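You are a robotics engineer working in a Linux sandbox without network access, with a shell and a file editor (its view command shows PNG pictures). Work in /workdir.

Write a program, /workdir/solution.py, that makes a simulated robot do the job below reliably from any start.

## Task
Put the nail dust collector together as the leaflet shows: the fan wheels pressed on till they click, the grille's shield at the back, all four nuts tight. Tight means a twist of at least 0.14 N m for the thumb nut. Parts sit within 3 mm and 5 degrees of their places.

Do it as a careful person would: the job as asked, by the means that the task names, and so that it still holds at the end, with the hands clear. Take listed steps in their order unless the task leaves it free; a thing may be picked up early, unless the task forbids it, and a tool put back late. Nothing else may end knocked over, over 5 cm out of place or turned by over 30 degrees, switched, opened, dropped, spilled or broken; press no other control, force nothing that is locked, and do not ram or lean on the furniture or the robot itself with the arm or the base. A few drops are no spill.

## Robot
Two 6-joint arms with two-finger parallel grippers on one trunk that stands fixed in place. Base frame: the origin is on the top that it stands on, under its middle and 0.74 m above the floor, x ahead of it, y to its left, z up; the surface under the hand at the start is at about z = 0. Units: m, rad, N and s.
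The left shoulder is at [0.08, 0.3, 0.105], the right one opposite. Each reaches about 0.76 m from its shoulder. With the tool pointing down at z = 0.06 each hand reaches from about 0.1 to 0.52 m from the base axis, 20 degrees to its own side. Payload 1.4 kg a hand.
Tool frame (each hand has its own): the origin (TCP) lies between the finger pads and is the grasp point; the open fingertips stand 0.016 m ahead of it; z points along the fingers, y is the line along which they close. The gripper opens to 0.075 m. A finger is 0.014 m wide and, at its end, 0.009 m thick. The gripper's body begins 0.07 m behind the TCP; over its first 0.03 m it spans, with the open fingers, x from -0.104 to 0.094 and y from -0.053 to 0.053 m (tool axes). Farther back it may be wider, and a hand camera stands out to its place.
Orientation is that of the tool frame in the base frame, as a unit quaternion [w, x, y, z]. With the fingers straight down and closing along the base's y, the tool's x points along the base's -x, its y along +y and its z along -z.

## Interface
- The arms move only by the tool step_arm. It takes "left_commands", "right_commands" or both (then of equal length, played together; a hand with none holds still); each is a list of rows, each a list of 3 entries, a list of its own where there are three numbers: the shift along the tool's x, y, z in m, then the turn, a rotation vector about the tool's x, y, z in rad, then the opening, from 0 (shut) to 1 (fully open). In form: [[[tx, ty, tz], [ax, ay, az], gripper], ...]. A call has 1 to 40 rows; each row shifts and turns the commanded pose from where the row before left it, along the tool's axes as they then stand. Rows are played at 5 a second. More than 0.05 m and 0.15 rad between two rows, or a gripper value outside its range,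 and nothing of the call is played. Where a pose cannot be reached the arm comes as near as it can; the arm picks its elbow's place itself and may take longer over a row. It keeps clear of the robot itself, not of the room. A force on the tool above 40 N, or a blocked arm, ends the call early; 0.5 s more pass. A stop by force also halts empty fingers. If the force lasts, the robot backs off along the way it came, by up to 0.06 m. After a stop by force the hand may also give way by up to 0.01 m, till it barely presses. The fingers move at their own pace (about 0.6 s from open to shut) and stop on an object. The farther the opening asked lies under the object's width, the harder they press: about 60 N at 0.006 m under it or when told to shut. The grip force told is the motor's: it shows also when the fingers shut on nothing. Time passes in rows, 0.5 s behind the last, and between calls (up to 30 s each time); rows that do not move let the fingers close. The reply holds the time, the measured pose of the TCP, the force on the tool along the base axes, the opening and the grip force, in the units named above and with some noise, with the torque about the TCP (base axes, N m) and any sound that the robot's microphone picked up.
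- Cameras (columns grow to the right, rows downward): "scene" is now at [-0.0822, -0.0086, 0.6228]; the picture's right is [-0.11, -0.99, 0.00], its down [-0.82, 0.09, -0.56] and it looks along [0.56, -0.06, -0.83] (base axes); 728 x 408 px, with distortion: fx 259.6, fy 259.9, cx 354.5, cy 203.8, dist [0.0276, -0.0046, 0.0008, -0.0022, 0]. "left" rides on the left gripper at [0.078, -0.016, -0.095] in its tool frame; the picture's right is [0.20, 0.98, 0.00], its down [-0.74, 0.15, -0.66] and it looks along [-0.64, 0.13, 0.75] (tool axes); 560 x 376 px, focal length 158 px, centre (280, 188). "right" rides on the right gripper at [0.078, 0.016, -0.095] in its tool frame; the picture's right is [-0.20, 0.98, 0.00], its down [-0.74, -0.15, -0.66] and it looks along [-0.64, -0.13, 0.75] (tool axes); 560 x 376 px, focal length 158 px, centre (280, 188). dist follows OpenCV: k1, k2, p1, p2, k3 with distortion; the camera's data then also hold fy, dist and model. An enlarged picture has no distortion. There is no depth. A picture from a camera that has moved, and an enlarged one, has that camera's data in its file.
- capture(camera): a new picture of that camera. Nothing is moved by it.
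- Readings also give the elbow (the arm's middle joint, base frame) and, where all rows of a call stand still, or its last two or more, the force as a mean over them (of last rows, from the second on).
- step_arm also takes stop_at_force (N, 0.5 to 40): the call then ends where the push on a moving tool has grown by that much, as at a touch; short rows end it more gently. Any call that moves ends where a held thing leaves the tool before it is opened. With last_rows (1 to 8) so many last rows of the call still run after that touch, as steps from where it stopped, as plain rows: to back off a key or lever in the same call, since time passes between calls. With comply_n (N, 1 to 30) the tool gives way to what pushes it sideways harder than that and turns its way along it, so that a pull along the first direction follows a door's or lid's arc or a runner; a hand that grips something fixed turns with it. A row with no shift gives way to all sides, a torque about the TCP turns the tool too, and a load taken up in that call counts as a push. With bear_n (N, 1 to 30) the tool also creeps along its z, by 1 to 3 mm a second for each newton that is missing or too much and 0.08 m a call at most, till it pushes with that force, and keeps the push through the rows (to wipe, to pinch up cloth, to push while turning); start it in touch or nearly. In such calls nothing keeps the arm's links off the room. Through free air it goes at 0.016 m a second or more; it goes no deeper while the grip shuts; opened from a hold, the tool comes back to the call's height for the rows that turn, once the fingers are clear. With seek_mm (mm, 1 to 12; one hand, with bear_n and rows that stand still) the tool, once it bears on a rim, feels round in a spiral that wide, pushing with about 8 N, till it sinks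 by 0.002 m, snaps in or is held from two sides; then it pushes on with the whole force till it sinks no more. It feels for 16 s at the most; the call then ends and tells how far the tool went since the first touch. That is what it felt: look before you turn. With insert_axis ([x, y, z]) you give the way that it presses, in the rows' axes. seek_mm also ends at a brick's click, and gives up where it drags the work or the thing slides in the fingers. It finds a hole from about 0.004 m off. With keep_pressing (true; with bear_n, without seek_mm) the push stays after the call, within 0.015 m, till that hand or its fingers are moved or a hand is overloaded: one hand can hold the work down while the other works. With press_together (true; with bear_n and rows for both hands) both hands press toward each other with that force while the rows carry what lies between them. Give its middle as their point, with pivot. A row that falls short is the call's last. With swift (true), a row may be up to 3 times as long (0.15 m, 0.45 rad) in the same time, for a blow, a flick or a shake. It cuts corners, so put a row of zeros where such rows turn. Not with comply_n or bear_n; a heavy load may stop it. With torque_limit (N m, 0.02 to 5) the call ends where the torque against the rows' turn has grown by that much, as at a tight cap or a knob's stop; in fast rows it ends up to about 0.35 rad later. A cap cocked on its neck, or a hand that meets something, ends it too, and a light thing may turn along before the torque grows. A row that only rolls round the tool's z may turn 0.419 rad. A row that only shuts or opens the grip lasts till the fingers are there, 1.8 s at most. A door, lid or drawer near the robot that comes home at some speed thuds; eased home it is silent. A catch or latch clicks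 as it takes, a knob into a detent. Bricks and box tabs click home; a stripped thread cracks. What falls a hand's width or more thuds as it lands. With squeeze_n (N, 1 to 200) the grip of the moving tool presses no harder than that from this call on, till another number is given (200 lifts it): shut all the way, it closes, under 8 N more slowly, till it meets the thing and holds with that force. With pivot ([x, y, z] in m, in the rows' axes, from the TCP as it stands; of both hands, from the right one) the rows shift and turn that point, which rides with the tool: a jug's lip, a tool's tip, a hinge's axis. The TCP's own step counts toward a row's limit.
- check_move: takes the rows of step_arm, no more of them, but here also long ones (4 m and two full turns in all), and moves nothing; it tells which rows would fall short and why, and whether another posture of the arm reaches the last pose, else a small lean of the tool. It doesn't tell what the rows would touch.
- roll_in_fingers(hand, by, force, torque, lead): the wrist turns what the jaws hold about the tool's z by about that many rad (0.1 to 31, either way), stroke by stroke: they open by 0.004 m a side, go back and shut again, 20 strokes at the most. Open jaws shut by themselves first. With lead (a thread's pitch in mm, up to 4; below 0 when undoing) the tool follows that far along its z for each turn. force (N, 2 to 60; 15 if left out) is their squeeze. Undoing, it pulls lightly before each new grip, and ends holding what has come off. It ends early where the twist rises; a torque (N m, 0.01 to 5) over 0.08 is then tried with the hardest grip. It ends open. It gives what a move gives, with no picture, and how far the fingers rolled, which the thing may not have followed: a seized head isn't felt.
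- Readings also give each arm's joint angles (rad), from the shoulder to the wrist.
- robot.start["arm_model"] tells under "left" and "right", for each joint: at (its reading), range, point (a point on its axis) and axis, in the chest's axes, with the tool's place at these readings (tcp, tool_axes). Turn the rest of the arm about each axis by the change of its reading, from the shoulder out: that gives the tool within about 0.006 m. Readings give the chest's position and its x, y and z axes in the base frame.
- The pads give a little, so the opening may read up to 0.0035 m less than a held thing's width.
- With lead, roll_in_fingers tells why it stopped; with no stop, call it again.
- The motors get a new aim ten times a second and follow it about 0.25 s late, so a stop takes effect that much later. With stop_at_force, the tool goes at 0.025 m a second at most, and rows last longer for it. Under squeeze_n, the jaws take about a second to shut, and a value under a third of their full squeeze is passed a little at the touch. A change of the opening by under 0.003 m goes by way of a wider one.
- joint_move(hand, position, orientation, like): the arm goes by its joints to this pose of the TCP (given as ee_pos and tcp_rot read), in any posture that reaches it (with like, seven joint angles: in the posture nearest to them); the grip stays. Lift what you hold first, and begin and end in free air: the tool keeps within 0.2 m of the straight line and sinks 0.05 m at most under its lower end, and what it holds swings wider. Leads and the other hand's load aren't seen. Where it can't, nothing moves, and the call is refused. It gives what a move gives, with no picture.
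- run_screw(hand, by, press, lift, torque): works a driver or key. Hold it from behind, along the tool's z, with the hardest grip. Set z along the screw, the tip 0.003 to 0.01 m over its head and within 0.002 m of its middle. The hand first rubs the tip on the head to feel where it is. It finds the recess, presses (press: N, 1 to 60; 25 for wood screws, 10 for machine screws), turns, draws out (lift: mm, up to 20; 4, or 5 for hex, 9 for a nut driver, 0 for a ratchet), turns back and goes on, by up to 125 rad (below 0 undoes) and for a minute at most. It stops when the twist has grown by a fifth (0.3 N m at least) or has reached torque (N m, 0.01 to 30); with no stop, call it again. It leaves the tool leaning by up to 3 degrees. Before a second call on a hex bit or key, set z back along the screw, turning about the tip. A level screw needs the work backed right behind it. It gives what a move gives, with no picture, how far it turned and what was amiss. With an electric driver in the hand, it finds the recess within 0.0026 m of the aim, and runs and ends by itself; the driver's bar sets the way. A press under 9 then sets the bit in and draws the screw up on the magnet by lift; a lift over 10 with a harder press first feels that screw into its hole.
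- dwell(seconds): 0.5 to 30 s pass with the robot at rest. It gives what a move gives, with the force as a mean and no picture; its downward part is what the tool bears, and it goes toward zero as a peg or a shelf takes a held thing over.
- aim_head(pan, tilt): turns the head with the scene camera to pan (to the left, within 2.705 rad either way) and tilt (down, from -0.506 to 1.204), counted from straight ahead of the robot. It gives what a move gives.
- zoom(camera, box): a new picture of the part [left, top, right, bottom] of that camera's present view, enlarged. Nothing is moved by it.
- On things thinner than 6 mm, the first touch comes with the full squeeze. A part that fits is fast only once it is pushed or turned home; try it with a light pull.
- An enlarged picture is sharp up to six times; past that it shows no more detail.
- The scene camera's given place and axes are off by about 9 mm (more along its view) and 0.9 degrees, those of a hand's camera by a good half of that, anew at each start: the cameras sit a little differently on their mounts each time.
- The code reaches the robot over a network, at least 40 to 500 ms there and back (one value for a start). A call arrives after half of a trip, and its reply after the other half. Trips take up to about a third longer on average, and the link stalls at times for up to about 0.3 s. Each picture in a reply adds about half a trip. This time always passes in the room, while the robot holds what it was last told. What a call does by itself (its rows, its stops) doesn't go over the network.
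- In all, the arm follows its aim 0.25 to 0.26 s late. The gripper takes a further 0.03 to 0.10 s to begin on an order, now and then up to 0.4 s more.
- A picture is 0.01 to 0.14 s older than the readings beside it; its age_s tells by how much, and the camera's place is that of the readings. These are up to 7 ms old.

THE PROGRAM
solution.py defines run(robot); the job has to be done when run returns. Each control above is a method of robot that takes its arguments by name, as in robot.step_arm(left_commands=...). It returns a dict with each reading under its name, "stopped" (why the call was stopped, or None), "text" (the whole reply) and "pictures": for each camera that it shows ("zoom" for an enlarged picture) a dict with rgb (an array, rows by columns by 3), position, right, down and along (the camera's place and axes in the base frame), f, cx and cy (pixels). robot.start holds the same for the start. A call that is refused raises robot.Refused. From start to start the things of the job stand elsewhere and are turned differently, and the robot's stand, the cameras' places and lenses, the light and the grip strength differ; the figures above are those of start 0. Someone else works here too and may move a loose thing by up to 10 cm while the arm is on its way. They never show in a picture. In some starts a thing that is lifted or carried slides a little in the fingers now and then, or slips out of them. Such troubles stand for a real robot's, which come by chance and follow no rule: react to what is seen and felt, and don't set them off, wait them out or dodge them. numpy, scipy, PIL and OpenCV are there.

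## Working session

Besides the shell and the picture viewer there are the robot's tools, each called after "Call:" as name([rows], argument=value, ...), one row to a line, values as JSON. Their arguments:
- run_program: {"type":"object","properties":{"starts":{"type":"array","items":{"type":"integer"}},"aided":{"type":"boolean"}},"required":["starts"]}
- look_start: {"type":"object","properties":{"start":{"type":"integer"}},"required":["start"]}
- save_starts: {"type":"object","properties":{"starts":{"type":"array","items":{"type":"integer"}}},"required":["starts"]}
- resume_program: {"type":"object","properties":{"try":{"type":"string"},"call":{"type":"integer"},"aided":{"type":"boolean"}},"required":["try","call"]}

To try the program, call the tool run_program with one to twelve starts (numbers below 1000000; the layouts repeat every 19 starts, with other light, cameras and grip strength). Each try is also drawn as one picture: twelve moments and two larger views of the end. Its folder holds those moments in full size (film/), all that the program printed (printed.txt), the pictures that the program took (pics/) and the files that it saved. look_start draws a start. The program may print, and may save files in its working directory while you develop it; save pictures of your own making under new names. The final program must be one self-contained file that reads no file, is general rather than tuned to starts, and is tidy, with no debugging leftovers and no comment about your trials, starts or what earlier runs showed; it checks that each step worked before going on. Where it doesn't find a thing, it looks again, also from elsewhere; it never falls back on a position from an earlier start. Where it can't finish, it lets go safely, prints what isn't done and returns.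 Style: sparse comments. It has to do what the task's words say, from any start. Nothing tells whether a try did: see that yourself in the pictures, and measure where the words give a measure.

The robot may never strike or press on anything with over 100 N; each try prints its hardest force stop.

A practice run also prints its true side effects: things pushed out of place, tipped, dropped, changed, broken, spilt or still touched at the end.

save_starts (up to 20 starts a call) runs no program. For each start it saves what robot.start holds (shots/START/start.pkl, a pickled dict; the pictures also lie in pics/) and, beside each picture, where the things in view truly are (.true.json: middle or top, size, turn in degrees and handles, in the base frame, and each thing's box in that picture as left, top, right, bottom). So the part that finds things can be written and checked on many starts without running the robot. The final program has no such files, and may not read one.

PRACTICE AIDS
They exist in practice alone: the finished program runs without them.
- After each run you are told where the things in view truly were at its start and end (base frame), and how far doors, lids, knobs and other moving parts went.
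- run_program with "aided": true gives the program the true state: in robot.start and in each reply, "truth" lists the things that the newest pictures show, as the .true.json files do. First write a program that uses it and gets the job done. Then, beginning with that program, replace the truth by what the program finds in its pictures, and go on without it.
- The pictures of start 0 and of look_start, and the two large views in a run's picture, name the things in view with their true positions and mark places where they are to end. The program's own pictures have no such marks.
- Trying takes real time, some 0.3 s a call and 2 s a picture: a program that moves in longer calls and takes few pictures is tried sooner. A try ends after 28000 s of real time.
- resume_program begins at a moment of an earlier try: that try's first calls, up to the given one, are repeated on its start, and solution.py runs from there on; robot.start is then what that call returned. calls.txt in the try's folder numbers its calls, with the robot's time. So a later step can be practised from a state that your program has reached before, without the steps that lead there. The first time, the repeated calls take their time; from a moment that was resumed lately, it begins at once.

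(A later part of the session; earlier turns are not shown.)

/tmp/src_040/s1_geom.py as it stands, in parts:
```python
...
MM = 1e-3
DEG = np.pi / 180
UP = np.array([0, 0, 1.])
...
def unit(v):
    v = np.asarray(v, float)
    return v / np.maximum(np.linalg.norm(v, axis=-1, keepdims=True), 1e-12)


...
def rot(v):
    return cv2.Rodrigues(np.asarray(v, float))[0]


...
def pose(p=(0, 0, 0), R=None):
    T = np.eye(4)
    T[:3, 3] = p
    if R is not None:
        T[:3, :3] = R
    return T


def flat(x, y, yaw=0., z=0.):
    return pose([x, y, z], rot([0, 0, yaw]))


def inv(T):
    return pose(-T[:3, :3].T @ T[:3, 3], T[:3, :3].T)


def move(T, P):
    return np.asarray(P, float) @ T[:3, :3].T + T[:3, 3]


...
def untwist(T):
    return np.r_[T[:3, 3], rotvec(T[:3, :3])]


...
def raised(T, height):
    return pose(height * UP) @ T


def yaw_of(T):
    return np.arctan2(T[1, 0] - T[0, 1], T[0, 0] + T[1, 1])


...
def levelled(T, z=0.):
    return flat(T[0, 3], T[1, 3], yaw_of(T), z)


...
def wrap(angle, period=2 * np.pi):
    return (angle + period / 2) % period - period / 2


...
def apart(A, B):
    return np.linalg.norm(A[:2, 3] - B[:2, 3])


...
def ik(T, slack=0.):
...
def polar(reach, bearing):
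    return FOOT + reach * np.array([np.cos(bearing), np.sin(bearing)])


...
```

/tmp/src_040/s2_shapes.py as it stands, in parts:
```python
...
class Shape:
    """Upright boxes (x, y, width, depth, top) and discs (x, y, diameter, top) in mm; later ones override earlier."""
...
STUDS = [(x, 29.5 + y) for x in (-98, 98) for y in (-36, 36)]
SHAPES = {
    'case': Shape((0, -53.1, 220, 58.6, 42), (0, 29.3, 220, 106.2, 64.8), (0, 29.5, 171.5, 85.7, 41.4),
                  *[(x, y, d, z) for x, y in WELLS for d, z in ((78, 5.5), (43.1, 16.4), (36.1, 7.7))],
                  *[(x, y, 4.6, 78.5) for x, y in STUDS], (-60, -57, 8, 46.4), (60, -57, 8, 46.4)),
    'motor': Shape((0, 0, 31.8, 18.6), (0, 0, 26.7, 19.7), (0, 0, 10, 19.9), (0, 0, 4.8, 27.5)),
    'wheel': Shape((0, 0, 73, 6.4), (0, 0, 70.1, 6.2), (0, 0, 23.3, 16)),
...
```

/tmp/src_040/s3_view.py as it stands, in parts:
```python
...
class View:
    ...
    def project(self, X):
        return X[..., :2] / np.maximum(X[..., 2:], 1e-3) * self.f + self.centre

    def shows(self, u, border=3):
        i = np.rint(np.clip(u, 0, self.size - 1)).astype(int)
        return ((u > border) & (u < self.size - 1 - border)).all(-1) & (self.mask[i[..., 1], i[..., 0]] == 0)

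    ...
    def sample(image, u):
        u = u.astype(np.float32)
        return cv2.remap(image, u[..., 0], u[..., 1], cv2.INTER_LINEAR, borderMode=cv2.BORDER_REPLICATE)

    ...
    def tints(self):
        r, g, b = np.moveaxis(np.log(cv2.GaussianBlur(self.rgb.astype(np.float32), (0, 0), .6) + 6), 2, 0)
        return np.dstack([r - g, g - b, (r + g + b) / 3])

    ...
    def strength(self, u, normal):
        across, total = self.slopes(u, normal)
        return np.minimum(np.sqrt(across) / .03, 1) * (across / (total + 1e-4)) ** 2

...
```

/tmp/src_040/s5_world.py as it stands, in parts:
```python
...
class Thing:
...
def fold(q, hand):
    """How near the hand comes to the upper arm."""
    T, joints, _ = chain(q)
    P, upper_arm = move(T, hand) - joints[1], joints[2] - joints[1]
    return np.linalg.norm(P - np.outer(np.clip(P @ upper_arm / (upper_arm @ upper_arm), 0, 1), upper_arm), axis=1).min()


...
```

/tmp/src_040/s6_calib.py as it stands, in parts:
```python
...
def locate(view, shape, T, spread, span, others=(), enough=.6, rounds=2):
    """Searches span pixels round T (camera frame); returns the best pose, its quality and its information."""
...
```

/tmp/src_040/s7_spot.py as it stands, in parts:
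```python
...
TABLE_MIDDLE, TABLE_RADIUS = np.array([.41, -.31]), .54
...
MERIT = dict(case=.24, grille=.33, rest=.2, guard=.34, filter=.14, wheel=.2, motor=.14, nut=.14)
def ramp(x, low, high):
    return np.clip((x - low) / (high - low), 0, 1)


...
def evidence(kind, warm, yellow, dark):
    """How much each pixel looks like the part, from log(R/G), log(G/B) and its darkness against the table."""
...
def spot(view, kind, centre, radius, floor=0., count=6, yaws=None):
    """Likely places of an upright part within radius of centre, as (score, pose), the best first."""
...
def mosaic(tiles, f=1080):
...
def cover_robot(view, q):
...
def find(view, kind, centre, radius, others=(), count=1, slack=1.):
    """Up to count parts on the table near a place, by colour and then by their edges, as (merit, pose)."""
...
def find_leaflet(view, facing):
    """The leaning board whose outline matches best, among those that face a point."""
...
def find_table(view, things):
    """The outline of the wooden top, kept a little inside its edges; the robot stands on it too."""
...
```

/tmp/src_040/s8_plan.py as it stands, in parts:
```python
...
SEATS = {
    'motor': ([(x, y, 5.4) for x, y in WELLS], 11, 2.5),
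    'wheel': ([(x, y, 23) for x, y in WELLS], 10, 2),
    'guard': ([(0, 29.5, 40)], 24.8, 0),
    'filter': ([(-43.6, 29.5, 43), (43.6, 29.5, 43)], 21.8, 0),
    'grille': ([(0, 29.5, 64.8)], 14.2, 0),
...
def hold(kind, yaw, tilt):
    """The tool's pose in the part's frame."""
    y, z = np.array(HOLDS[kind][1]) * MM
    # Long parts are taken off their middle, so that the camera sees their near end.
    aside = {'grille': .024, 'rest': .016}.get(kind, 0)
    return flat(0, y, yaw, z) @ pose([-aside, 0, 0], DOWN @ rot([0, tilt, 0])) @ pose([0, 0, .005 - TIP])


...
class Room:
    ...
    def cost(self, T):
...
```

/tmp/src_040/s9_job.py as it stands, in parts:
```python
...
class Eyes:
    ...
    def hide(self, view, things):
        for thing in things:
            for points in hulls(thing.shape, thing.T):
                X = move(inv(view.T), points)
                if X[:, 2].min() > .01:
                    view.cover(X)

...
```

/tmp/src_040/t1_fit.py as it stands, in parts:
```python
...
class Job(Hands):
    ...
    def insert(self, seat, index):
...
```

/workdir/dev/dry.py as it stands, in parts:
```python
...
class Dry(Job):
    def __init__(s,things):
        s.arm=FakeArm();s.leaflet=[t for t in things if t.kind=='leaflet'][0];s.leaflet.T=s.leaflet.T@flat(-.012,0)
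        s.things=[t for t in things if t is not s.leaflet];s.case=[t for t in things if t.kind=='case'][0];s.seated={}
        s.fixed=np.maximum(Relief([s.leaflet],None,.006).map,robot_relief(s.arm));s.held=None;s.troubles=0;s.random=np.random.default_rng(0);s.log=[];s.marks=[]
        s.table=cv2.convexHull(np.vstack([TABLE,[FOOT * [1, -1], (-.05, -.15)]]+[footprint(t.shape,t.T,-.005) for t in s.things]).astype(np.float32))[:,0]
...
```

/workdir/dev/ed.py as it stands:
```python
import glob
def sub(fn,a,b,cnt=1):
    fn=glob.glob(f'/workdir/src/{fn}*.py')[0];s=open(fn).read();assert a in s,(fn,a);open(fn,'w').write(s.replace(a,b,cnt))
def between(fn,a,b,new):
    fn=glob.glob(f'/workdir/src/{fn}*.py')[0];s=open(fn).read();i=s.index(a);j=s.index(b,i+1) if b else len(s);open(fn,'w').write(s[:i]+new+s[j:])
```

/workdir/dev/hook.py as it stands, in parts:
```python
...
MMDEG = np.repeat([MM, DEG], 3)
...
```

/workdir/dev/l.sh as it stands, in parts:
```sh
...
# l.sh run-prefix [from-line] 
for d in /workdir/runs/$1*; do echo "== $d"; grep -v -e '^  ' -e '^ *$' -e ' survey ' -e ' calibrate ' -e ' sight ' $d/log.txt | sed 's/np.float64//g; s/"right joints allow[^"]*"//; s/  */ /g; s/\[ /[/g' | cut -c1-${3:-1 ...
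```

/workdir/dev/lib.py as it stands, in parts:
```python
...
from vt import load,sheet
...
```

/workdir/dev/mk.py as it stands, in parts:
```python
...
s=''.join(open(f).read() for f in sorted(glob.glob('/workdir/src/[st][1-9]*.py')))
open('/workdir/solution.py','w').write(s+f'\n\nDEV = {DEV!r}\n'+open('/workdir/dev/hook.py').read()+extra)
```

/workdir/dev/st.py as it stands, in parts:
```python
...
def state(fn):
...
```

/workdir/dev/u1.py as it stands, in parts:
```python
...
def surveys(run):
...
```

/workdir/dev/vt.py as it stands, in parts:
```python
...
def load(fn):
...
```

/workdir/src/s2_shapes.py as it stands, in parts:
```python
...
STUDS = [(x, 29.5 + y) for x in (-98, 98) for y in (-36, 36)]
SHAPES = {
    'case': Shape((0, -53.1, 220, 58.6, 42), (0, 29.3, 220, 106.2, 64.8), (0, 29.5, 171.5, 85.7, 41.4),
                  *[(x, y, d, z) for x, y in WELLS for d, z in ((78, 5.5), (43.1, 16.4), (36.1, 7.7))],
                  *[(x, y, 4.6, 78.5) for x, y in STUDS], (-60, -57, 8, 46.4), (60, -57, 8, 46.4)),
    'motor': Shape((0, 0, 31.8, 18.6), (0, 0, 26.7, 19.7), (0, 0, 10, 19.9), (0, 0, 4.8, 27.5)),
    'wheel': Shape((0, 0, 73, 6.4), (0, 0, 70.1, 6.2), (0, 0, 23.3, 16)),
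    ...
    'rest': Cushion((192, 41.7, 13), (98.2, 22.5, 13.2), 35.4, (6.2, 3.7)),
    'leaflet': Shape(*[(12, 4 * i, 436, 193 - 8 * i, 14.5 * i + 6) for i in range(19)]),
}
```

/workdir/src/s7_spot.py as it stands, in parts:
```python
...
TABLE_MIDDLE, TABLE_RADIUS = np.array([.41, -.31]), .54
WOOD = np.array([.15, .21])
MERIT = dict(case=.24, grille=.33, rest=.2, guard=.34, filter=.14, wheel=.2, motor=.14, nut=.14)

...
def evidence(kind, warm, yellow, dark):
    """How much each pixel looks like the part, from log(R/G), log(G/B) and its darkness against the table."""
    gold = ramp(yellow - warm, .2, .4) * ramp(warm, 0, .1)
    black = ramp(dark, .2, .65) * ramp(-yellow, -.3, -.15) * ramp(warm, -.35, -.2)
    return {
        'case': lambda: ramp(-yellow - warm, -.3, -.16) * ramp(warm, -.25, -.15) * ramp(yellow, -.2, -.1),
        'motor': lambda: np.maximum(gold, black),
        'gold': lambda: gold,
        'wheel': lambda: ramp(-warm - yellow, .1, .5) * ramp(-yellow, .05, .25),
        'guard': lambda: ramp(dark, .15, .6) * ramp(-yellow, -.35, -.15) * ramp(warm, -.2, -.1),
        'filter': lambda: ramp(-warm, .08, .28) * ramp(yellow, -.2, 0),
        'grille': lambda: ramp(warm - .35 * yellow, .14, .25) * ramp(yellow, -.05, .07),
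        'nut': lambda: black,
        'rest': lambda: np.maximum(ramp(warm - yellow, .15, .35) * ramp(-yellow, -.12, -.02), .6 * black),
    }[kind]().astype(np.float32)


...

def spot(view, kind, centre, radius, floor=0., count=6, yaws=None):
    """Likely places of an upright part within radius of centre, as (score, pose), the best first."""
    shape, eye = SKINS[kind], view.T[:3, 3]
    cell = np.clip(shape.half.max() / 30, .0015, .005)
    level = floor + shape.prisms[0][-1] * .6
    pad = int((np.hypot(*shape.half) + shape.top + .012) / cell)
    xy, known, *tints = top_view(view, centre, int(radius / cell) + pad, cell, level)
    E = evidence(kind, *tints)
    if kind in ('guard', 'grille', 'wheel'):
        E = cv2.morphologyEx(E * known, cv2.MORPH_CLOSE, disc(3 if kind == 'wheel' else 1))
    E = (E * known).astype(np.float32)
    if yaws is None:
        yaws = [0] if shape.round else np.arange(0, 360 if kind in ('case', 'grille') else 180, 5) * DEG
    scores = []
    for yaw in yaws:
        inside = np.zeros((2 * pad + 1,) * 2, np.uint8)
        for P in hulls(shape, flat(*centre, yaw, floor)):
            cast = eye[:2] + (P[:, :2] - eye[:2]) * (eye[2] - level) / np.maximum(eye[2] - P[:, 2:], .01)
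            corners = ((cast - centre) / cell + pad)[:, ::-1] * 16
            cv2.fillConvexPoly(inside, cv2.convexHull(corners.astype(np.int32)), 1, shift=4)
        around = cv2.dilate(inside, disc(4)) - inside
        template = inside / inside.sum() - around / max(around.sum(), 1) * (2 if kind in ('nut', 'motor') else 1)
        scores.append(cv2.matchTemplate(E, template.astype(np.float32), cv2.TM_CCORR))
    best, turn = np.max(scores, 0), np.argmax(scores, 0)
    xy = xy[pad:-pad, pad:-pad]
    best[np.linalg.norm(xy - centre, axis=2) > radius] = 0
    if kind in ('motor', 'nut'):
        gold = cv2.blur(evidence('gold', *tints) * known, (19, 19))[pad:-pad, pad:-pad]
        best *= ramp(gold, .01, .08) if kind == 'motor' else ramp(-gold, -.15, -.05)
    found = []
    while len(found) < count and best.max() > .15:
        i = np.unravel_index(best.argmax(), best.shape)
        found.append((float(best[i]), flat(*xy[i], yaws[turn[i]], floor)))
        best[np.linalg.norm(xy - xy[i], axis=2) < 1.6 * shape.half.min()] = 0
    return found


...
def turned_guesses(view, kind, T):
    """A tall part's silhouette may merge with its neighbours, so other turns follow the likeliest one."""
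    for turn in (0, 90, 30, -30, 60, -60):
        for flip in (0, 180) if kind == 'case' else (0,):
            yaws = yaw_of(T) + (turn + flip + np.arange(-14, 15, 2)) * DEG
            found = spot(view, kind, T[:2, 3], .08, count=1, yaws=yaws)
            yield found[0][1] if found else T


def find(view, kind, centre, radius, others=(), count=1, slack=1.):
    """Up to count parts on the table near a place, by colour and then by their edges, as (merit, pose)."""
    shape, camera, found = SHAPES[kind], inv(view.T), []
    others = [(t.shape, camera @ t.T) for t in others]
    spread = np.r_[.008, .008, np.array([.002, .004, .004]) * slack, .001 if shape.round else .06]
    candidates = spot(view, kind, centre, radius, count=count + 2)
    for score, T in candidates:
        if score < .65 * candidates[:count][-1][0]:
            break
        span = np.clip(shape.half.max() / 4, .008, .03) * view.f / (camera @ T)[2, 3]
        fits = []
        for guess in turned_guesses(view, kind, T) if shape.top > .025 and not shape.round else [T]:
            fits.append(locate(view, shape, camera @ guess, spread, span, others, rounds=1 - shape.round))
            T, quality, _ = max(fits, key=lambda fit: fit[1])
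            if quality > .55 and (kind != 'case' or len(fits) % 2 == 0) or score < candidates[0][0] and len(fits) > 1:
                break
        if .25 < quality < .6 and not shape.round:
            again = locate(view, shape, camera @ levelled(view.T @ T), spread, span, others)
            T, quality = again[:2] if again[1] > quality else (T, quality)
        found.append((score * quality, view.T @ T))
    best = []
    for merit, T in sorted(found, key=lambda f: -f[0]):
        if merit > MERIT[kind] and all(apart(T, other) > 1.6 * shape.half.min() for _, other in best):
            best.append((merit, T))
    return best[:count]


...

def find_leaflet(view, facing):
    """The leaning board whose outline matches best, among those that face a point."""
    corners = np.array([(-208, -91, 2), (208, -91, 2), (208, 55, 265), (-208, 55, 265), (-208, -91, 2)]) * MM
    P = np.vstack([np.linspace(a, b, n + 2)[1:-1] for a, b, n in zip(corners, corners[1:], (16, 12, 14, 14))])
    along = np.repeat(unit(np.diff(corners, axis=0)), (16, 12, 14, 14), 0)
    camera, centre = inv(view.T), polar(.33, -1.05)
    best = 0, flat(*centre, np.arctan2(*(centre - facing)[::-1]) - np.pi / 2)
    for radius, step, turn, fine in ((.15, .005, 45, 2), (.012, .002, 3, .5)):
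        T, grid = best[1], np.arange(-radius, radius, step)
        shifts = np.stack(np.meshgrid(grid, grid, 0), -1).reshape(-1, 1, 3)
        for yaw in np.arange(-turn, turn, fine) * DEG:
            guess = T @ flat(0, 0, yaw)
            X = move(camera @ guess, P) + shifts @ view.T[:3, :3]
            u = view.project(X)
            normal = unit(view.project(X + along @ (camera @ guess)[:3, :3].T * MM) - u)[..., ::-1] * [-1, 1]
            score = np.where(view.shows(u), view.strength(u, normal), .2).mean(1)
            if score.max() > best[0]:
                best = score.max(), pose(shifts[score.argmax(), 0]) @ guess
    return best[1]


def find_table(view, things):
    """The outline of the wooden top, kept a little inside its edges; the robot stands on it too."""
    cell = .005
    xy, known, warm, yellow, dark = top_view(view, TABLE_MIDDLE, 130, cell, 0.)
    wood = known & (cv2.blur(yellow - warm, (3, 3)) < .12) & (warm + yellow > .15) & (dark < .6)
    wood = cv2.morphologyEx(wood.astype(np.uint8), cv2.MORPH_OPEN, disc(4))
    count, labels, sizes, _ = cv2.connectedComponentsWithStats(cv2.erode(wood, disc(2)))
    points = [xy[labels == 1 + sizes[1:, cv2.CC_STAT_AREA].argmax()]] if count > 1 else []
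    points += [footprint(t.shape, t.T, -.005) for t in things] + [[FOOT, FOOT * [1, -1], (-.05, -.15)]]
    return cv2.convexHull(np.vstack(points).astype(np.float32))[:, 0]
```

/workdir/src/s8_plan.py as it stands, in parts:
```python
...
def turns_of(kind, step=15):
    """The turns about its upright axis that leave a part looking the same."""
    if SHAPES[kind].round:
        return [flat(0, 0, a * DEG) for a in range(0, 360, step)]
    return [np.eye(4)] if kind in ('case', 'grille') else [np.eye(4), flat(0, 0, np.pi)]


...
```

View /workdir/view/a.png

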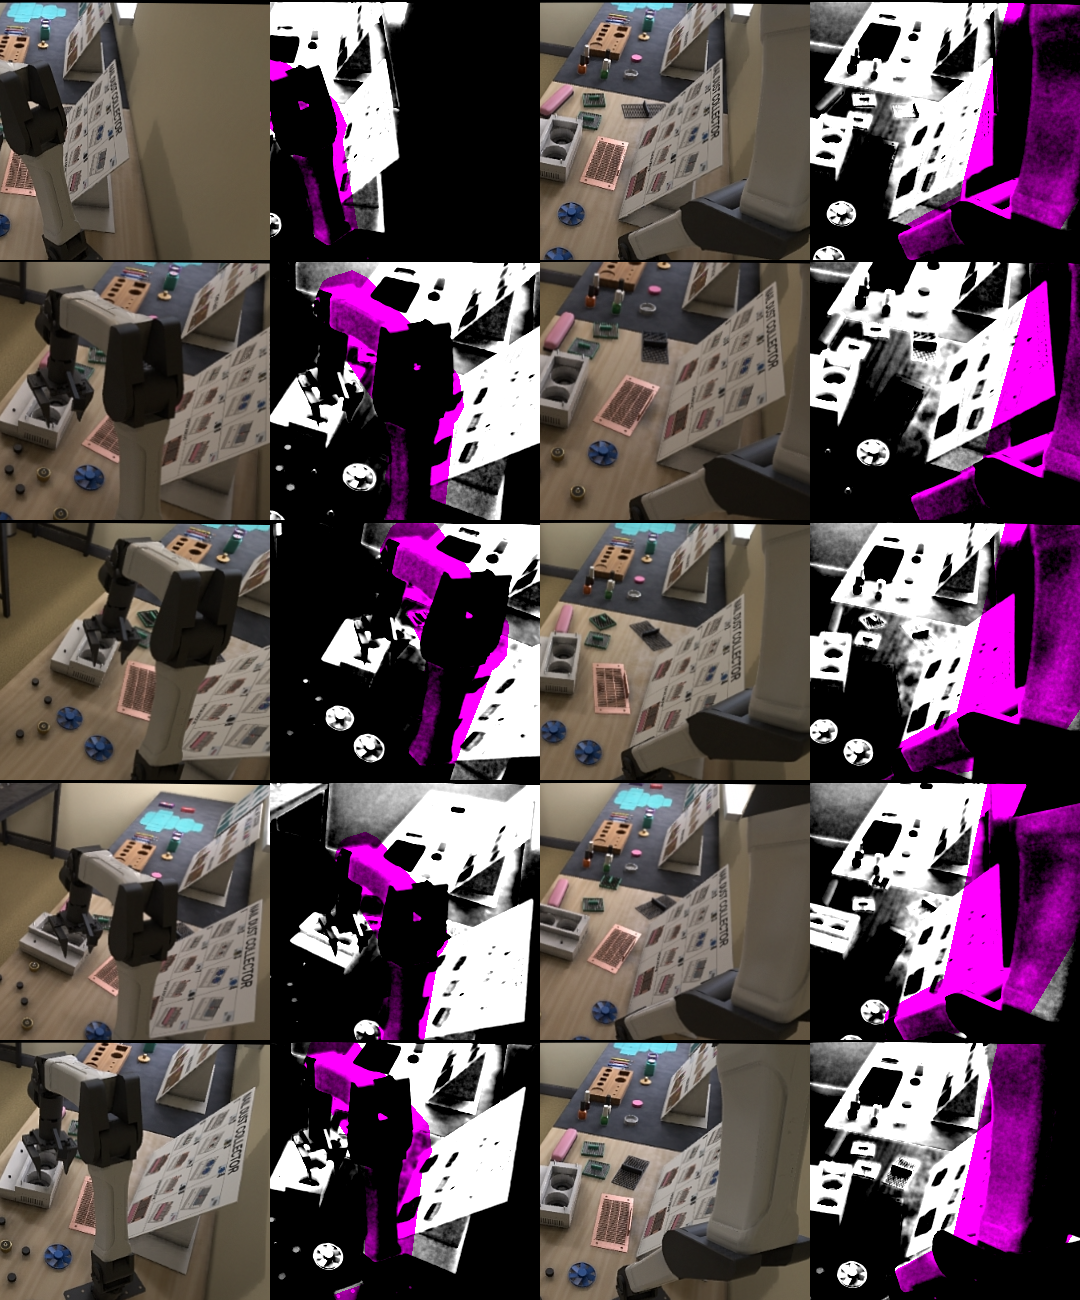

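```bash
cd /workdir && cat > /tmp/p.py <<'EOF'
import sys; sys.path.insert(0,'/workdir/dev')
from ed import *
between('s7','def find_leaflet','def find_table','''def find_leaflet(views, facing):
    """The leaning board whose pale outline matches best, among those that face a point."""
    corners = np.array([(-208, -91, 2), (208, -91, 2), (208, 55, 265), (-208, 55, 265), (-208, -91, 2)]) * MM
    P = np.vstack([np.linspace(a, b, 14)[1:-1] for a, b in zip(corners, corners[1:])])
    sides = unit(np.diff(corners, axis=0))
    along, inward = np.repeat(sides, 12, 0), np.repeat(np.roll(sides, -1, 0), 12, 0)

    def match(view, pale, T, shifts):
        u, ahead, inner, outer = (view.project(move(inv(view.T) @ T, P + step) + shifts @ view.T[:3, :3])
                                  for step in (0, along * MM, inward * .01, inward * -.01))
        inner, outer = view.sample(pale, inner), view.sample(pale, outer)
        edge = view.strength(u, unit(ahead - u)[..., ::-1] * [-1, 1])
        return np.where(view.shows(u), inner * (edge + 1 - outer), .4).mean(1)

    pales = [ramp(np.median(tint[view.mask == 0]) - tint, .06, .18).astype(np.float32)
             for view in views for tint in [view.tints[..., :2].sum(2)]]
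    centre = polar(.33, -1.05)
    best = 0, flat(*centre, np.arctan2(*(centre - facing)[::-1]) - np.pi / 2)
    for radius, step, turn, fine in ((.16, .008, 45, 3), (.016, .002, 4, .5)):
        T, grid = best[1], np.arange(-radius, radius, step)
        shifts = np.stack(np.meshgrid(grid, grid, 0), -1).reshape(-1, 1, 3)
        for yaw in np.arange(-turn, turn, fine) * DEG:
            score = sum(match(view, pale, T @ flat(0, 0, yaw), shifts) for view, pale in zip(views, pales))
            if score.max() > best[0]:
                best = score.max(), pose(shifts[score.argmax(), 0]) @ T @ flat(0, 0, yaw)
    return best[1]


''')
sub('s7','''    pales = [ramp(np.median(tint[view.mask == 0]) - tint, .06, .18).astype(np.float32)
             for view in views for tint in [view.tints[..., :2].sum(2)]]
''','''    pales = []
    for view in views:
        tint = view.tints[..., :2].sum(2)
        wood = view.project(move(inv(view.T), np.random.default_rng(0).uniform([.05, -.3, 0], [.35, 0, 0], (200, 3))))
        pales.append(ramp(np.median(view.sample(tint, wood[None])) - tint, .08, .2).astype(np.float32))
''')
EOF
python3 /tmp/p.py; cat > dev/u4.py <<'EOF'
import os,sys; os.chdir('/workdir'); sys.path.insert(0,'dev')
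from u1 import *
D=pickle.load(open('dev/leaf.pkl','rb'))
for run,fn,E,T,tc,tl,q in D:
    vs=[View(load(f)) for f in (run+'/pics/000_scene.png',fn)]
    for v in vs: v.T=v.T@E
    t=time.time();L=find_leaflet(vs,T[:2,3]);print(run,(untwist(inv(tl)@tc@inv(T)@L)/MMDEG)[[0,1,5]].round(),round(time.time()-t,1),end=' | ')
    for v in vs: print((untwist(inv(tl)@tc@inv(T)@find_leaflet([v],T[:2,3]))/MMDEG)[[0,1,5]].round(),end=' ')
    print()
EOF
python3 dev/u4.py
```

```text
keep/039_start10 [-13.   4.   0.] 2.5 | [-4. 13. -3.] [-13.   4.   0.] 
keep/039_start11 [-8.  1.  1.] 2.4 | [-10.   2.   2.] [-7. -1.  1.] 
keep/039_start12 [-1.  0.  0.] 3.5 | [-6.  4.  1.] [ 6. -7.  0.] 
keep/039_start13 [ 7. -3. -1.] 1.7 | [ 7.  0. -1.] [-19.  -2.  -2.] 
keep/039_start14 [-3. -2. -0.] 2.1 | [-8.  1.  1.] [ 1. -4. -1.] 
keep/039_start15 [-1. -1.  0.] 2.1 | [-12.   4.   1.] [-1. -1.  0.] 
keep/039_start16 [ 7. -2. -1.] 2.2 | [-11.   2.   1.] [ 7. -2. -1.] 
keep/039_start17 [-4.  1.  1.] 1.9 | [-3.  2.  1.] [-1. -2.  0.] 
keep/039_start18 [ 0. -4.  0.] 1.9 | [-59.  41.   4.] [ 6. -5.  0.] 
keep/039_start2 [ 4. -7.  0.] 2.0 | [-8.  1.  1.] [ 1. -7. -0.] 
keep/039_start22 [-3. -4.  0.] 2.1 | [-0. -1.  1.] [-3. -4. -1.] 
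keep/039_start25 [-2.  0. -0.] 1.9 | [-4.  2.  0.] [-1. -1. -1.] 
keep/040_start29 [-4.  1.  1.] 1.9 | [-88.  86.   0.] [ 2. -2. -1.] 
keep/040_start31 [ 5. -1. -1.] 2.2 | [0. 8. 0.] [ 6. -5. -0.] 
keep/040_start34 [-3. -1.  0.] 2.0 | [-9.  2.  1.] [-2.  1.  0.] 
keep/040_start35 [ 5.  1. -0.] 2.2 | [-5.  2.  0.] [ 8. -5. -0.] 
keep/040_start36 [-3. -1.  1.] 2.2 | [-2.  1.  1.] [ 0. -3.  0.] 
keep/040_start37 [-6.  4.  2.] 2.4 | [-138.   47.   -4.] [-1. -5.  1.] 
keep/040_start38 [-2. -3.  0.] 2.2 | [-4. -2.  1.] [-4. -2. -0.] 
keep/040_start39 [-7.  1. -0.] 2.2 | [-8.  3.  0.] [-4. -4.  0.] 
keep/040_start40 [ 2. -5.  0.] 1.8 | [ 3. -8.  1.] [-83. -58.   3.] 
keep/040_start41 [-0.  0. -0.] 1.8 | [-3.  3.  0.] [-2. -4.  0.] 
keep/040_start42 [-7. -3.  1.] 2.3 | [-4. -2.  2.] [-18.  -1.   0.] 
keep/040_start44 [ 4.  0. -1.] 2.0 | [-48.  51.  -2.] [-1. -1. -0.] 
```

```bash
cd /workdir && cat > /tmp/p.py <<'EOF'
import sys; sys.path.insert(0,'/workdir/dev')
from ed import *
sub('s2',"Shape(*[(12, 4 * i, 436,","Shape(*[(4, 4 * i, 436,")
sub('s2',"""    'motor': Shape(""","""    'closed': Shape((0, -53.1, 220, 58.6, 42), (0, 29.4, 220.6, 106.8, 64.8), (0, 29.4, 220, 106, 67.8),
                    (0, 29.5, 172, 86, 67.5), (0, 78.3, 100, 3.2, 92.8), *PINS),
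    'motor': Shape(""")
sub('s2',"""*[(x, y, 4.6, 78.5) for x, y in STUDS], (-60, -57, 8, 46.4), (60, -57, 8, 46.4)),""","*PINS),")
sub('s2',"""7.7))],
                  *PINS),""","7.7))], *PINS),")
sub('s2',"SHAPES = {","PINS = [*[(x, y, 4.6, 78.5) for x, y in STUDS], (-60, -57, 8, 46.4), (60, -57, 8, 46.4)]\nSHAPES = {")
sub('s7',"MERIT = dict(case=.24,","MERIT = dict(case=.24, closed=.2,")
sub('s7',"""    return {
        'case': lambda: ramp(-yellow - warm, -.3, -.16) * ramp(warm, -.25, -.15) * ramp(yellow, -.2, -.1),
""","""    grey = ramp(-yellow - warm, -.3, -.16) * ramp(warm, -.25, -.15) * ramp(yellow, -.2, -.1)
    return {
        'case': lambda: grey,
        'closed': lambda: np.maximum(grey, evidence('grille', warm, yellow, dark)),
""")
sub('s7',"def spot(view, kind, centre, radius, floor=0., count=6, yaws=None):","def spot(view, kind, centre, radius, count, yaws=None, table=None):")
sub('s7',"level = floor + shape.prisms","level = shape.prisms")
sub('s7',"flat(*centre, yaw, floor)","flat(*centre, yaw)")
sub('s7',"yaws[turn[i]], floor)","yaws[turn[i]])")
sub('s7',"""    E = evidence(kind, *tints)
    if kind in ('guard', 'grille', 'wheel'):""","""    if table is not None:
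        top = cv2.fillConvexPoly(np.zeros(known.shape, np.uint8), ((table - xy[0, 0]) / cell)[:, ::-1].astype(np.int32), 1)
        known &= cv2.distanceTransform(1 - top, cv2.DIST_L2, 3) * cell < .04
    E = evidence(kind, *tints)
    if kind in ('guard', 'grille', 'wheel', 'closed'):""")
sub('s7',"360 if kind in ('case', 'grille') else 180","360 if kind in ONE_WAY else 180")
sub('s7',"WOOD = np","ONE_WAY = 'case', 'closed', 'grille'\nWOOD = np")
sub('s7',"(0, 180) if kind == 'case' else (0,)","(0, 180) if kind in ('case', 'closed') else (0,)")
sub('s7',"spot(view, kind, T[:2, 3], .08, count=1, yaws=yaws)","spot(view, kind, T[:2, 3], .08, 1, yaws)")
sub('s7',"(kind != 'case' or len(fits) % 2 == 0)","(kind not in ('case', 'closed') or len(fits) % 2 == 0)")
sub('s7',"def find(view, kind, centre, radius, others=(), count=1, slack=1.):","def find(view, kind, centre, radius, table=None, count=1, slack=1., lenience=0.):")
sub('s7',"    others = [(t.shape, camera @ t.T) for t in others]\n    spread = np.r_[.008","    spread = np.r_[.008")
sub('s7',"spot(view, kind, centre, radius, count=count + 2)","spot(view, kind, centre, radius, count + 2, table=table)")
sub('s7',"spread, span, others, rounds=1 - shape.round)","spread, span, rounds=1 - shape.round)")
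sub('s7',"levelled(view.T @ T), spread, span, others)","levelled(view.T @ T), spread, span)")
sub('s7',"merit > MERIT[kind] and","merit > MERIT[kind] * (1 - lenience) and")
sub('s8',"kind in ('case', 'grille') else [np.eye(4), flat","kind in ONE_WAY else [np.eye(4), flat")
EOF
python3 /tmp/p.py; sed -i 's/s.leaflet.T=s.leaflet.T@flat(-.012,0)/pass/' dev/dry.py; cat > dev/u5.py <<'EOF'
import os,sys; os.chdir('/workdir'); sys.path.insert(0,'dev')
from u1 import *
KINDS=eval(os.environ.get('KINDS',"('grille','rest','filter','wheel','guard','motor','nut')"))
def cases(run):
    fs=sorted(glob.glob(run+'/state*'),key=lambda x:int(x.split('state')[1][:-2]))
    if not fs: return
    j=state(fs[-1]);last=None
    tl=[t for t in json.load(open('shots/%d/pics/000_scene.true.json'%(int(run.split('start')[1])%19)))['things'] if 'leaflet' in t['name']][0]
    for n,w,tiles,q,truth in surveys(run):
        th=[(t['name'].split()[-1],flat(*t['centre'][:2],t['yaw']*DEG),t) for t in truth if t['name'].split()[-1] in SHAPES and 'leaflet' not in t['name']]
        key=np.concatenate([T[:2,3] for _,T,_ in th])
        if last is not None and len(key)==len(last) and np.abs(key-last).max()<.005: continue
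        last=key
        view=mosaic([load(f) for f in tiles]);view.T=j.eye;cover_robot(view,q)
        yield j,n,view,th,flat(*tl['centre'][:2],tl['yaw']*DEG)
if __name__=='__main__':
  for run in sys.argv[1:]:
    table=None
    for j,n,view,th,L in cases(run):
        C=[T for k,T,t in th if k=='case'][0];closed=any(k=='grille' and t['centre'][2]>.07 for k,T,t in th);ck='closed' if closed else 'case'
        out=[]
        if closed or os.environ.get('CASE'):
            f=find(view,ck,TABLE_MIDDLE,.45);out.append(f'{ck}:{f[0][0]:.2f}/{apart(f[0][1],C)/MM:.0f}' if f else f'{ck} MISSED')
        T,q,_=locate(view,SHAPES[ck],inv(view.T)@C,[.008,.008,.005,.01,.01,.04],25)
        view.T=C@inv(view.T@T)@view.T if q>.45 and not closed else view.T
        j.hide(view,[Thing('leaflet',L),Thing(ck,C)]+[Thing(k,raised(T,t['foot_top_z'][0])) for k,T,t in th if t['foot_top_z'][0]>.04])
        if table is None: table=find_table(view,[Thing('case',C)])
        for kind in KINDS:
            true=[T for k,T,t in th if k==kind and t['foot_top_z'][0]<.004]
            seated=sum(k==kind and t['foot_top_z'][0]>=.004 for k,T,t in th)
            count=len(SEATS[kind][0])-seated
            if not true: continue
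            f=find(view,kind,TABLE_MIDDLE,TABLE_RADIUS,table,count,lenience=.4);good=[]
            for m,T in f:
                d=min(apart(T,U) for U in true);ok=m>MERIT[kind];U=min(true,key=lambda U:apart(T,U))
                turn=0 if SHAPES[kind].round else abs(wrap(yaw_of(T)-yaw_of(U),2*np.pi if kind=='grille' else np.pi))/DEG
                if d>.02 or turn>8: out.append(f'{"FALSE" if ok else "false"}-{kind}:{m:.2f}{(T[:2,3]/MM).round().astype(int)}d{d/MM:.0f}t{turn:.0f}')
                elif m<MERIT[kind]*1.25: out.append(f'{"low" if ok else "LOW"}-{kind}:{m:.2f}')
                if ok: good.append(Thing(kind,levelled(T)))
            for U in true:
                if all(apart(T,U)>.02 for m,T in f): out.append(f'MISS-{kind}{(U[:2,3]/MM).round().astype(int)}')
            j.hide(view,good)
        if out: print(run[5:],n,*out,flush=True)
EOF
cat > dev/par.sh <<'EOF'
#!/bin/bash
# par.sh script args... : splits the args over two processes
s=$1; shift; a=(); b=(); i=0
for x in "$@"; do if ((i++ % 2)); then b+=($x); else a+=($x); fi; done
export OMP_NUM_THREADS=1 OPENBLAS_NUM_THREADS=1
python3 $s "${a[@]}" > /tmp/o1.txt 2>&1 & python3 $s "${b[@]}" > /tmp/o2.txt 2>&1; wait; cat /tmp/o1.txt /tmp/o2.txt | sed 's/  */ /g'
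EOF
time bash dev/par.sh dev/u5.py keep/0*
```

```text
Still running in the background as job /tmp/bash_jobs.1000/d90c41aa4ccd (pid 4071).
```

```bash
cd /workdir && cat > /tmp/a.py <<'EOF'
import os,sys; os.chdir('/workdir'); sys.path.insert(0,'dev')
from st import *
j=state(sorted(glob.glob('runs/040_start39/state*'))[-1])
t=Thing('motor',flat(.142,-.328));j.things.append(t)
room=j.room(t,.022)
for side in (0,-8,8,-16,16,-24,24):
    o=[]
    for tilt in range(-40,41,4):
        for yaw in range(0,360,5):
            G=hold('motor',yaw*DEG,tilt*DEG)@pose(.011*UP,rot([side*DEG,0,0]))@pose(-.011*UP);T=t.T@G;q=ik(T)
            if q is not None:
                c=room.cost(T)
                if c<99: o.append((round(c,1),yaw,tilt,round(fold(q,room.hand)/MM),q.round(1).tolist()))
    print(side,len(o),sorted(o)[:2],sorted(o,key=lambda x:-x[3])[:1])
EOF
python3 /tmp/a.py | sed 's/np.float64//g'; cat /tmp/o1.txt /tmp/o2.txt | sed 's/  */ /g' | cut -c1-220
```

```text
0 6 [((4.2), 50, 24, 35, [0.4, -0.2, 2.5, 1.1, 1.8, -0.5]), ((4.3), 55, 24, 34, [0.4, -0.2, 2.5, 1.1, 1.8, -0.5])] [((4.2), 50, 24, 35, [0.4, -0.2, 2.5, 1.1, 1.8, -0.5])]
-8 33 [((2.5), 35, 24, 36, [0.1, -0.0, 2.4, 1.2, 1.6, -0.5]), ((2.6), 35, 16, 36, [0.0, -0.2, 2.5, 1.1, 1.6, -0.5])] [((2.9), 55, 28, 47, [0.3, -0.0, 2.5, 1.2, 1.7, -0.5])]
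8 1 [((4.1), 315, -4, 38, [-0.2, -0.6, 2.6, 1.1, 1.7, 0.6])] [((4.1), 315, -4, 38, [-0.2, -0.6, 2.6, 1.1, 1.7, 0.6])]
-16 78 [((1.4), 35, 12, 48, [-0.1, -0.2, 2.5, 1.2, 1.5, -0.7]), ((1.4), 35, 16, 47, [-0.1, -0.1, 2.4, 1.2, 1.5, -0.7])] [((1.6), 45, 24, 53, [0.1, 0.0, 2.4, 1.2, 1.6, -0.6])]
16 43 [((1.5), 320, 0, 47, [-0.1, -0.4, 2.5, 1.1, 1.8, 0.6]), ((1.9), 320, 8, 49, [-0.2, -0.2, 2.5, 1.1, 1.7, 0.5])] [((2.5), 320, 12, 51, [-0.2, -0.2, 2.5, 1.2, 1.7, 0.5])]
-24 0 [] []
24 0 [] []
039_start10 3 MISS-rest[ 752 -429] low-guard:0.40
039_start10 103 MISS-rest[ 752 -429] low-guard:0.39
039_start10 139 MISS-rest[ 752 -429] low-guard:0.39
039_start10 228 MISS-rest[ 752 -429] low-guard:0.34
039_start10 574 MISS-rest[ 752 -429] false-filter:0.12[ 696 -563]d32t5 MISS-filter[ 667 -548]
039_start12 3 MISS-rest[ 702 -400] MISS-filter[ 672 -540] MISS-guard[ 585 -693]
039_start12 56 MISS-rest[ 702 -400] MISS-filter[ 672 -540] MISS-guard[ 585 -693]
039_start12 90 MISS-rest[ 702 -400] MISS-filter[ 672 -540] MISS-guard[ 585 -693]
039_start12 148 MISS-rest[ 702 -400] MISS-filter[ 672 -540] MISS-guard[ 585 -693]
039_start12 207 MISS-rest[ 702 -400] MISS-filter[ 672 -540] MISS-guard[ 585 -693]
039_start12 265 MISS-rest[ 702 -400] MISS-filter[ 672 -540] MISS-guard[ 585 -693]
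039_start12 321 MISS-rest[ 702 -400] MISS-filter[ 672 -540] MISS-guard[ 585 -693]
039_start14 3 false-rest:0.16[ 525 -606]d297t0 MISS-rest[ 691 -360] MISS-filter[ 659 -499] low-nut:0.15
039_start14 104 false-rest:0.15[ 527 -608]d297t0 MISS-rest[ 691 -360] MISS-filter[ 659 -499]
039_start14 139 false-rest:0.15[ 526 -611]d301t0 MISS-rest[ 691 -360] MISS-filter[ 659 -499]
039_start14 212 false-rest:0.16[ 521 -607]d300t0 MISS-rest[ 691 -360] MISS-filter[ 659 -499]
039_start14 298 false-rest:0.15[ 526 -611]d300t0 MISS-rest[ 691 -360] MISS-filter[ 659 -499]
039_start16 3 MISS-guard[ 516 -742]
039_start16 71 MISS-guard[ 516 -742]
039_start16 106 MISS-guard[ 516 -742]
039_start16 169 MISS-guard[ 516 -742] low-motor:0.15
039_start16 275 LOW-guard:0.33
039_start16 622 closed:0.58/3
039_start18 3 MISS-rest[ 738 -402] MISS-filter[ 604 -419] MISS-filter[ 715 -522] MISS-guard[ 555 -591] low-nut:0.17
039_start18 90 MISS-rest[ 738 -402] MISS-filter[ 604 -419] MISS-filter[ 715 -522] MISS-guard[ 555 -591]
039_start18 127 MISS-rest[ 738 -402] LOW-filter:0.13 MISS-filter[ 715 -522] MISS-guard[ 555 -591]
039_start18 209 MISS-rest[ 738 -402] LOW-filter:0.12 MISS-filter[ 715 -522] MISS-guard[ 555 -591]
039_start18 438 MISS-rest[ 738 -402] LOW-filter:0.13 MISS-filter[ 715 -522] MISS-guard[ 555 -591]
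039_start18 715 closed:0.57/6 MISS-rest[ 738 -402]
039_start22 3 MISS-rest[ 740 -429] low-guard:0.39
039_start22 87 MISS-rest[ 740 -429] low-guard:0.38
039_start22 123 LOW-rest:0.15 low-guard:0.40
039_start22 185 LOW-rest:0.14 low-guard:0.40
039_start22 304 LOW-rest:0.15 low-guard:0.40
039_start22 1236 closed:0.47/3 false-rest:0.16[ 760 -442]d24t0 MISS-rest[ 740 -429]
040_start29 3 MISS-rest[ 752 -429] LOW-guard:0.32
040_start29 119 MISS-rest[ 752 -429] LOW-guard:0.33
040_start29 159 MISS-rest[ 752 -429] LOW-guard:0.33
040_start29 257 MISS-rest[ 752 -429] low-guard:0.34
040_start29 637 MISS-rest[ 752 -429]
040_start29 684 MISS-rest[ 752 -429]
040_start29 723 MISS-rest[ 752 -429]
040_start29 759 MISS-rest[ 752 -429]
040_start29 787 MISS-rest[ 752 -429]
040_start34 3 MISS-rest[ 787 -444]
040_start34 82 MISS-rest[ 787 -444] low-nut:0.17
040_start34 124 MISS-rest[ 787 -444]
040_start34 940 closed:0.49/3 MISS-rest[ 787 -444]
040_start34 995 closed:0.50/3 MISS-rest[ 787 -444]
040_start38 3 MISS-rest[ 699 -346]
039_start11 3 MISS-rest[ 767 -435] low-filter:0.15
039_start11 87 MISS-rest[ 767 -435]
039_start11 123 MISS-rest[ 767 -435] low-nut:0.16
039_start11 145 MISS-rest[ 767 -435] low-nut:0.16
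039_start11 202 MISS-rest[ 767 -435] false-nut:0.10[ 7 -31]d368t0 MISS-nut[374 -63]
039_start11 861 closed:0.50/3 MISS-rest[ 767 -435]
039_start13 3 false-rest:0.15[ 565 -598]d267t31 MISS-rest[ 775 -434] MISS-filter[ 739 -580] LOW-guard:0.32
039_start13 56 false-rest:0.15[ 559 -594]d269t31 MISS-rest[ 775 -434] MISS-filter[ 739 -580] LOW-guard:0.34
039_start13 90 false-rest:0.14[ 561 -601]d271t30 MISS-rest[ 775 -434] MISS-filter[ 739 -580] LOW-guard:0.30
039_start15 3 MISS-rest[ 787 -444]
039_start15 71 MISS-rest[ 787 -444] LOW-nut:0.13
039_start15 108 MISS-rest[ 787 -444]
039_start15 182 MISS-rest[ 787 -444] low-guard:0.39
039_start15 428 MISS-rest[ 787 -444] FALSE-filter:0.15[ 747 -594]d3t89
039_start15 899 closed:0.52/3 MISS-rest[ 787 -444]
039_start15 1099 closed:0.54/4 MISS-rest[ 787 -444]
039_start15 1276 closed:0.52/4 MISS-rest[ 787 -444]
039_start2 3 MISS-rest[ 713 -428] false-filter:0.13[ 541 -471]d9t88 MISS-filter[ 657 -524] MISS-guard[ 486 -584]
039_start2 71 MISS-rest[ 713 -428] false-filter:0.13[ 542 -471]d8t90 MISS-filter[ 657 -524] MISS-guard[ 486 -584]
039_start2 106 MISS-rest[ 713 -428] false-filter:0.13[ 539 -468]d12t87 MISS-filter[ 657 -524] MISS-guard[ 486 -584]
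039_start2 191 MISS-rest[ 713 -428] false-filter:0.14[ 534 -465]d18t90 MISS-filter[ 657 -524] MISS-guard[ 486 -584]
039_start25 3 low-rest:0.22 MISS-guard[ 562 -698]
039_start25 73 low-rest:0.22 MISS-guard[ 562 -698]
039_start25 151 LOW-rest:0.18 MISS-guard[ 562 -698]
039_start25 600 LOW-rest:0.18
039_start25 1463 closed:0.40/2
039_start25 1508 closed:0.39/2
040_start31 3 MISS-rest[ 702 -400] MISS-filter[ 672 -540] MISS-guard[ 585 -693]
040_start31 66 MISS-rest[ 702 -400] MISS-filter[ 672 -540] MISS-guard[ 585 -693]
040_start31 107 MISS-rest[ 702 -400] MISS-filter[ 672 -540] MISS-guard[ 585 -693]
040_start31 284 MISS-rest[ 702 -400] MISS-filter[ 672 -540] MISS-guard[ 585 -693]
040_start31 329 MISS-rest[ 702 -400] MISS-filter[ 672 -540] MISS-guard[ 585 -693]
040_start35 3 LOW-guard:0.32
040_start35 83 LOW-guard:0.33
040_start35 124 low-guard:0.37
040_start35 986 closed:0.52/3
040_start37 3 MISS-rest[ 738 -402] MISS-filter[ 604 -419] MISS-filter[ 715 -522] MISS-guard[ 555 -591]
040_start37 102 MISS-rest[ 738 -402] MISS-filter[ 604 -419] MISS-filter[ 715 -522] MISS-guard[ 555 -591] MISS-motor[107 79] MISS-nut[ 500 -461]
040_start37 136 MISS-rest[ 738 -402] MISS-filter[ 604 -419] MISS-filter[ 715 -522] MISS-guard[ 555 -591] MISS-motor[107 79] MISS-nut[ 500 -461]
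040_start37 201 MISS-rest[ 738 -402] LOW-filter:0.13 MISS-filter[ 715 -522] MISS-guard[ 555 -591] MISS-motor[107 79] MISS-nut[ 500 -461]
040_start37 246 MISS-rest[ 738 -402] LOW-filter:0.13 MISS-filter[ 715 -522] MISS-guard[ 555 -591] MISS-motor[107 79] MISS-nut[ 500 -461]
040_start37 1227 closed:0.48/5 MISS-rest[ 738 -402]
040_start37 1410 closed:0.51/4 MISS-rest[ 738 -402]
040_start39 3 MISS-rest[ 683 -349] MISS-motor[ 143 -325]
040_start39 100 false-rest:0.15[ 452 -787]d495t17 MISS-rest[ 683 -349] MISS-motor[ 143 -325] FALSE-nut:0.15[ 645 -272]d368t0 MISS-nut[131 50]
040_start39 141 false-rest:0.14[ 546 -684]d362t78 MISS-rest[ 683 -349] MISS-motor[ 143 -325] false-nut:0.08[ 5 -31]d150t0 MISS-nut[131 50]
040_start39 190 false-rest:0.12[ 542 -669]d350t78 MISS-rest[ 683 -349] MISS-motor[ 143 -325] false-nut:0.09[ 6 -35]d152t0 MISS-nut[131 50]
040_start41 3 MISS-rest[ 740 -429] low-guard:0.39
040_start41 101 MISS-rest[ 740 -429] low-guard:0.40
040_start41 146 FALSE-grille:0.56[ 372 -416]d1t179 LOW-rest:0.17
040_start41 370 FALSE-grille:0.56[ 372 -416]d1t179 LOW-rest:0.17
040_start44 3 LOW-rest:0.17
040_start44 90 LOW-rest:0.17
040_start44 134 LOW-rest:0.15 low-guard:0.38
```

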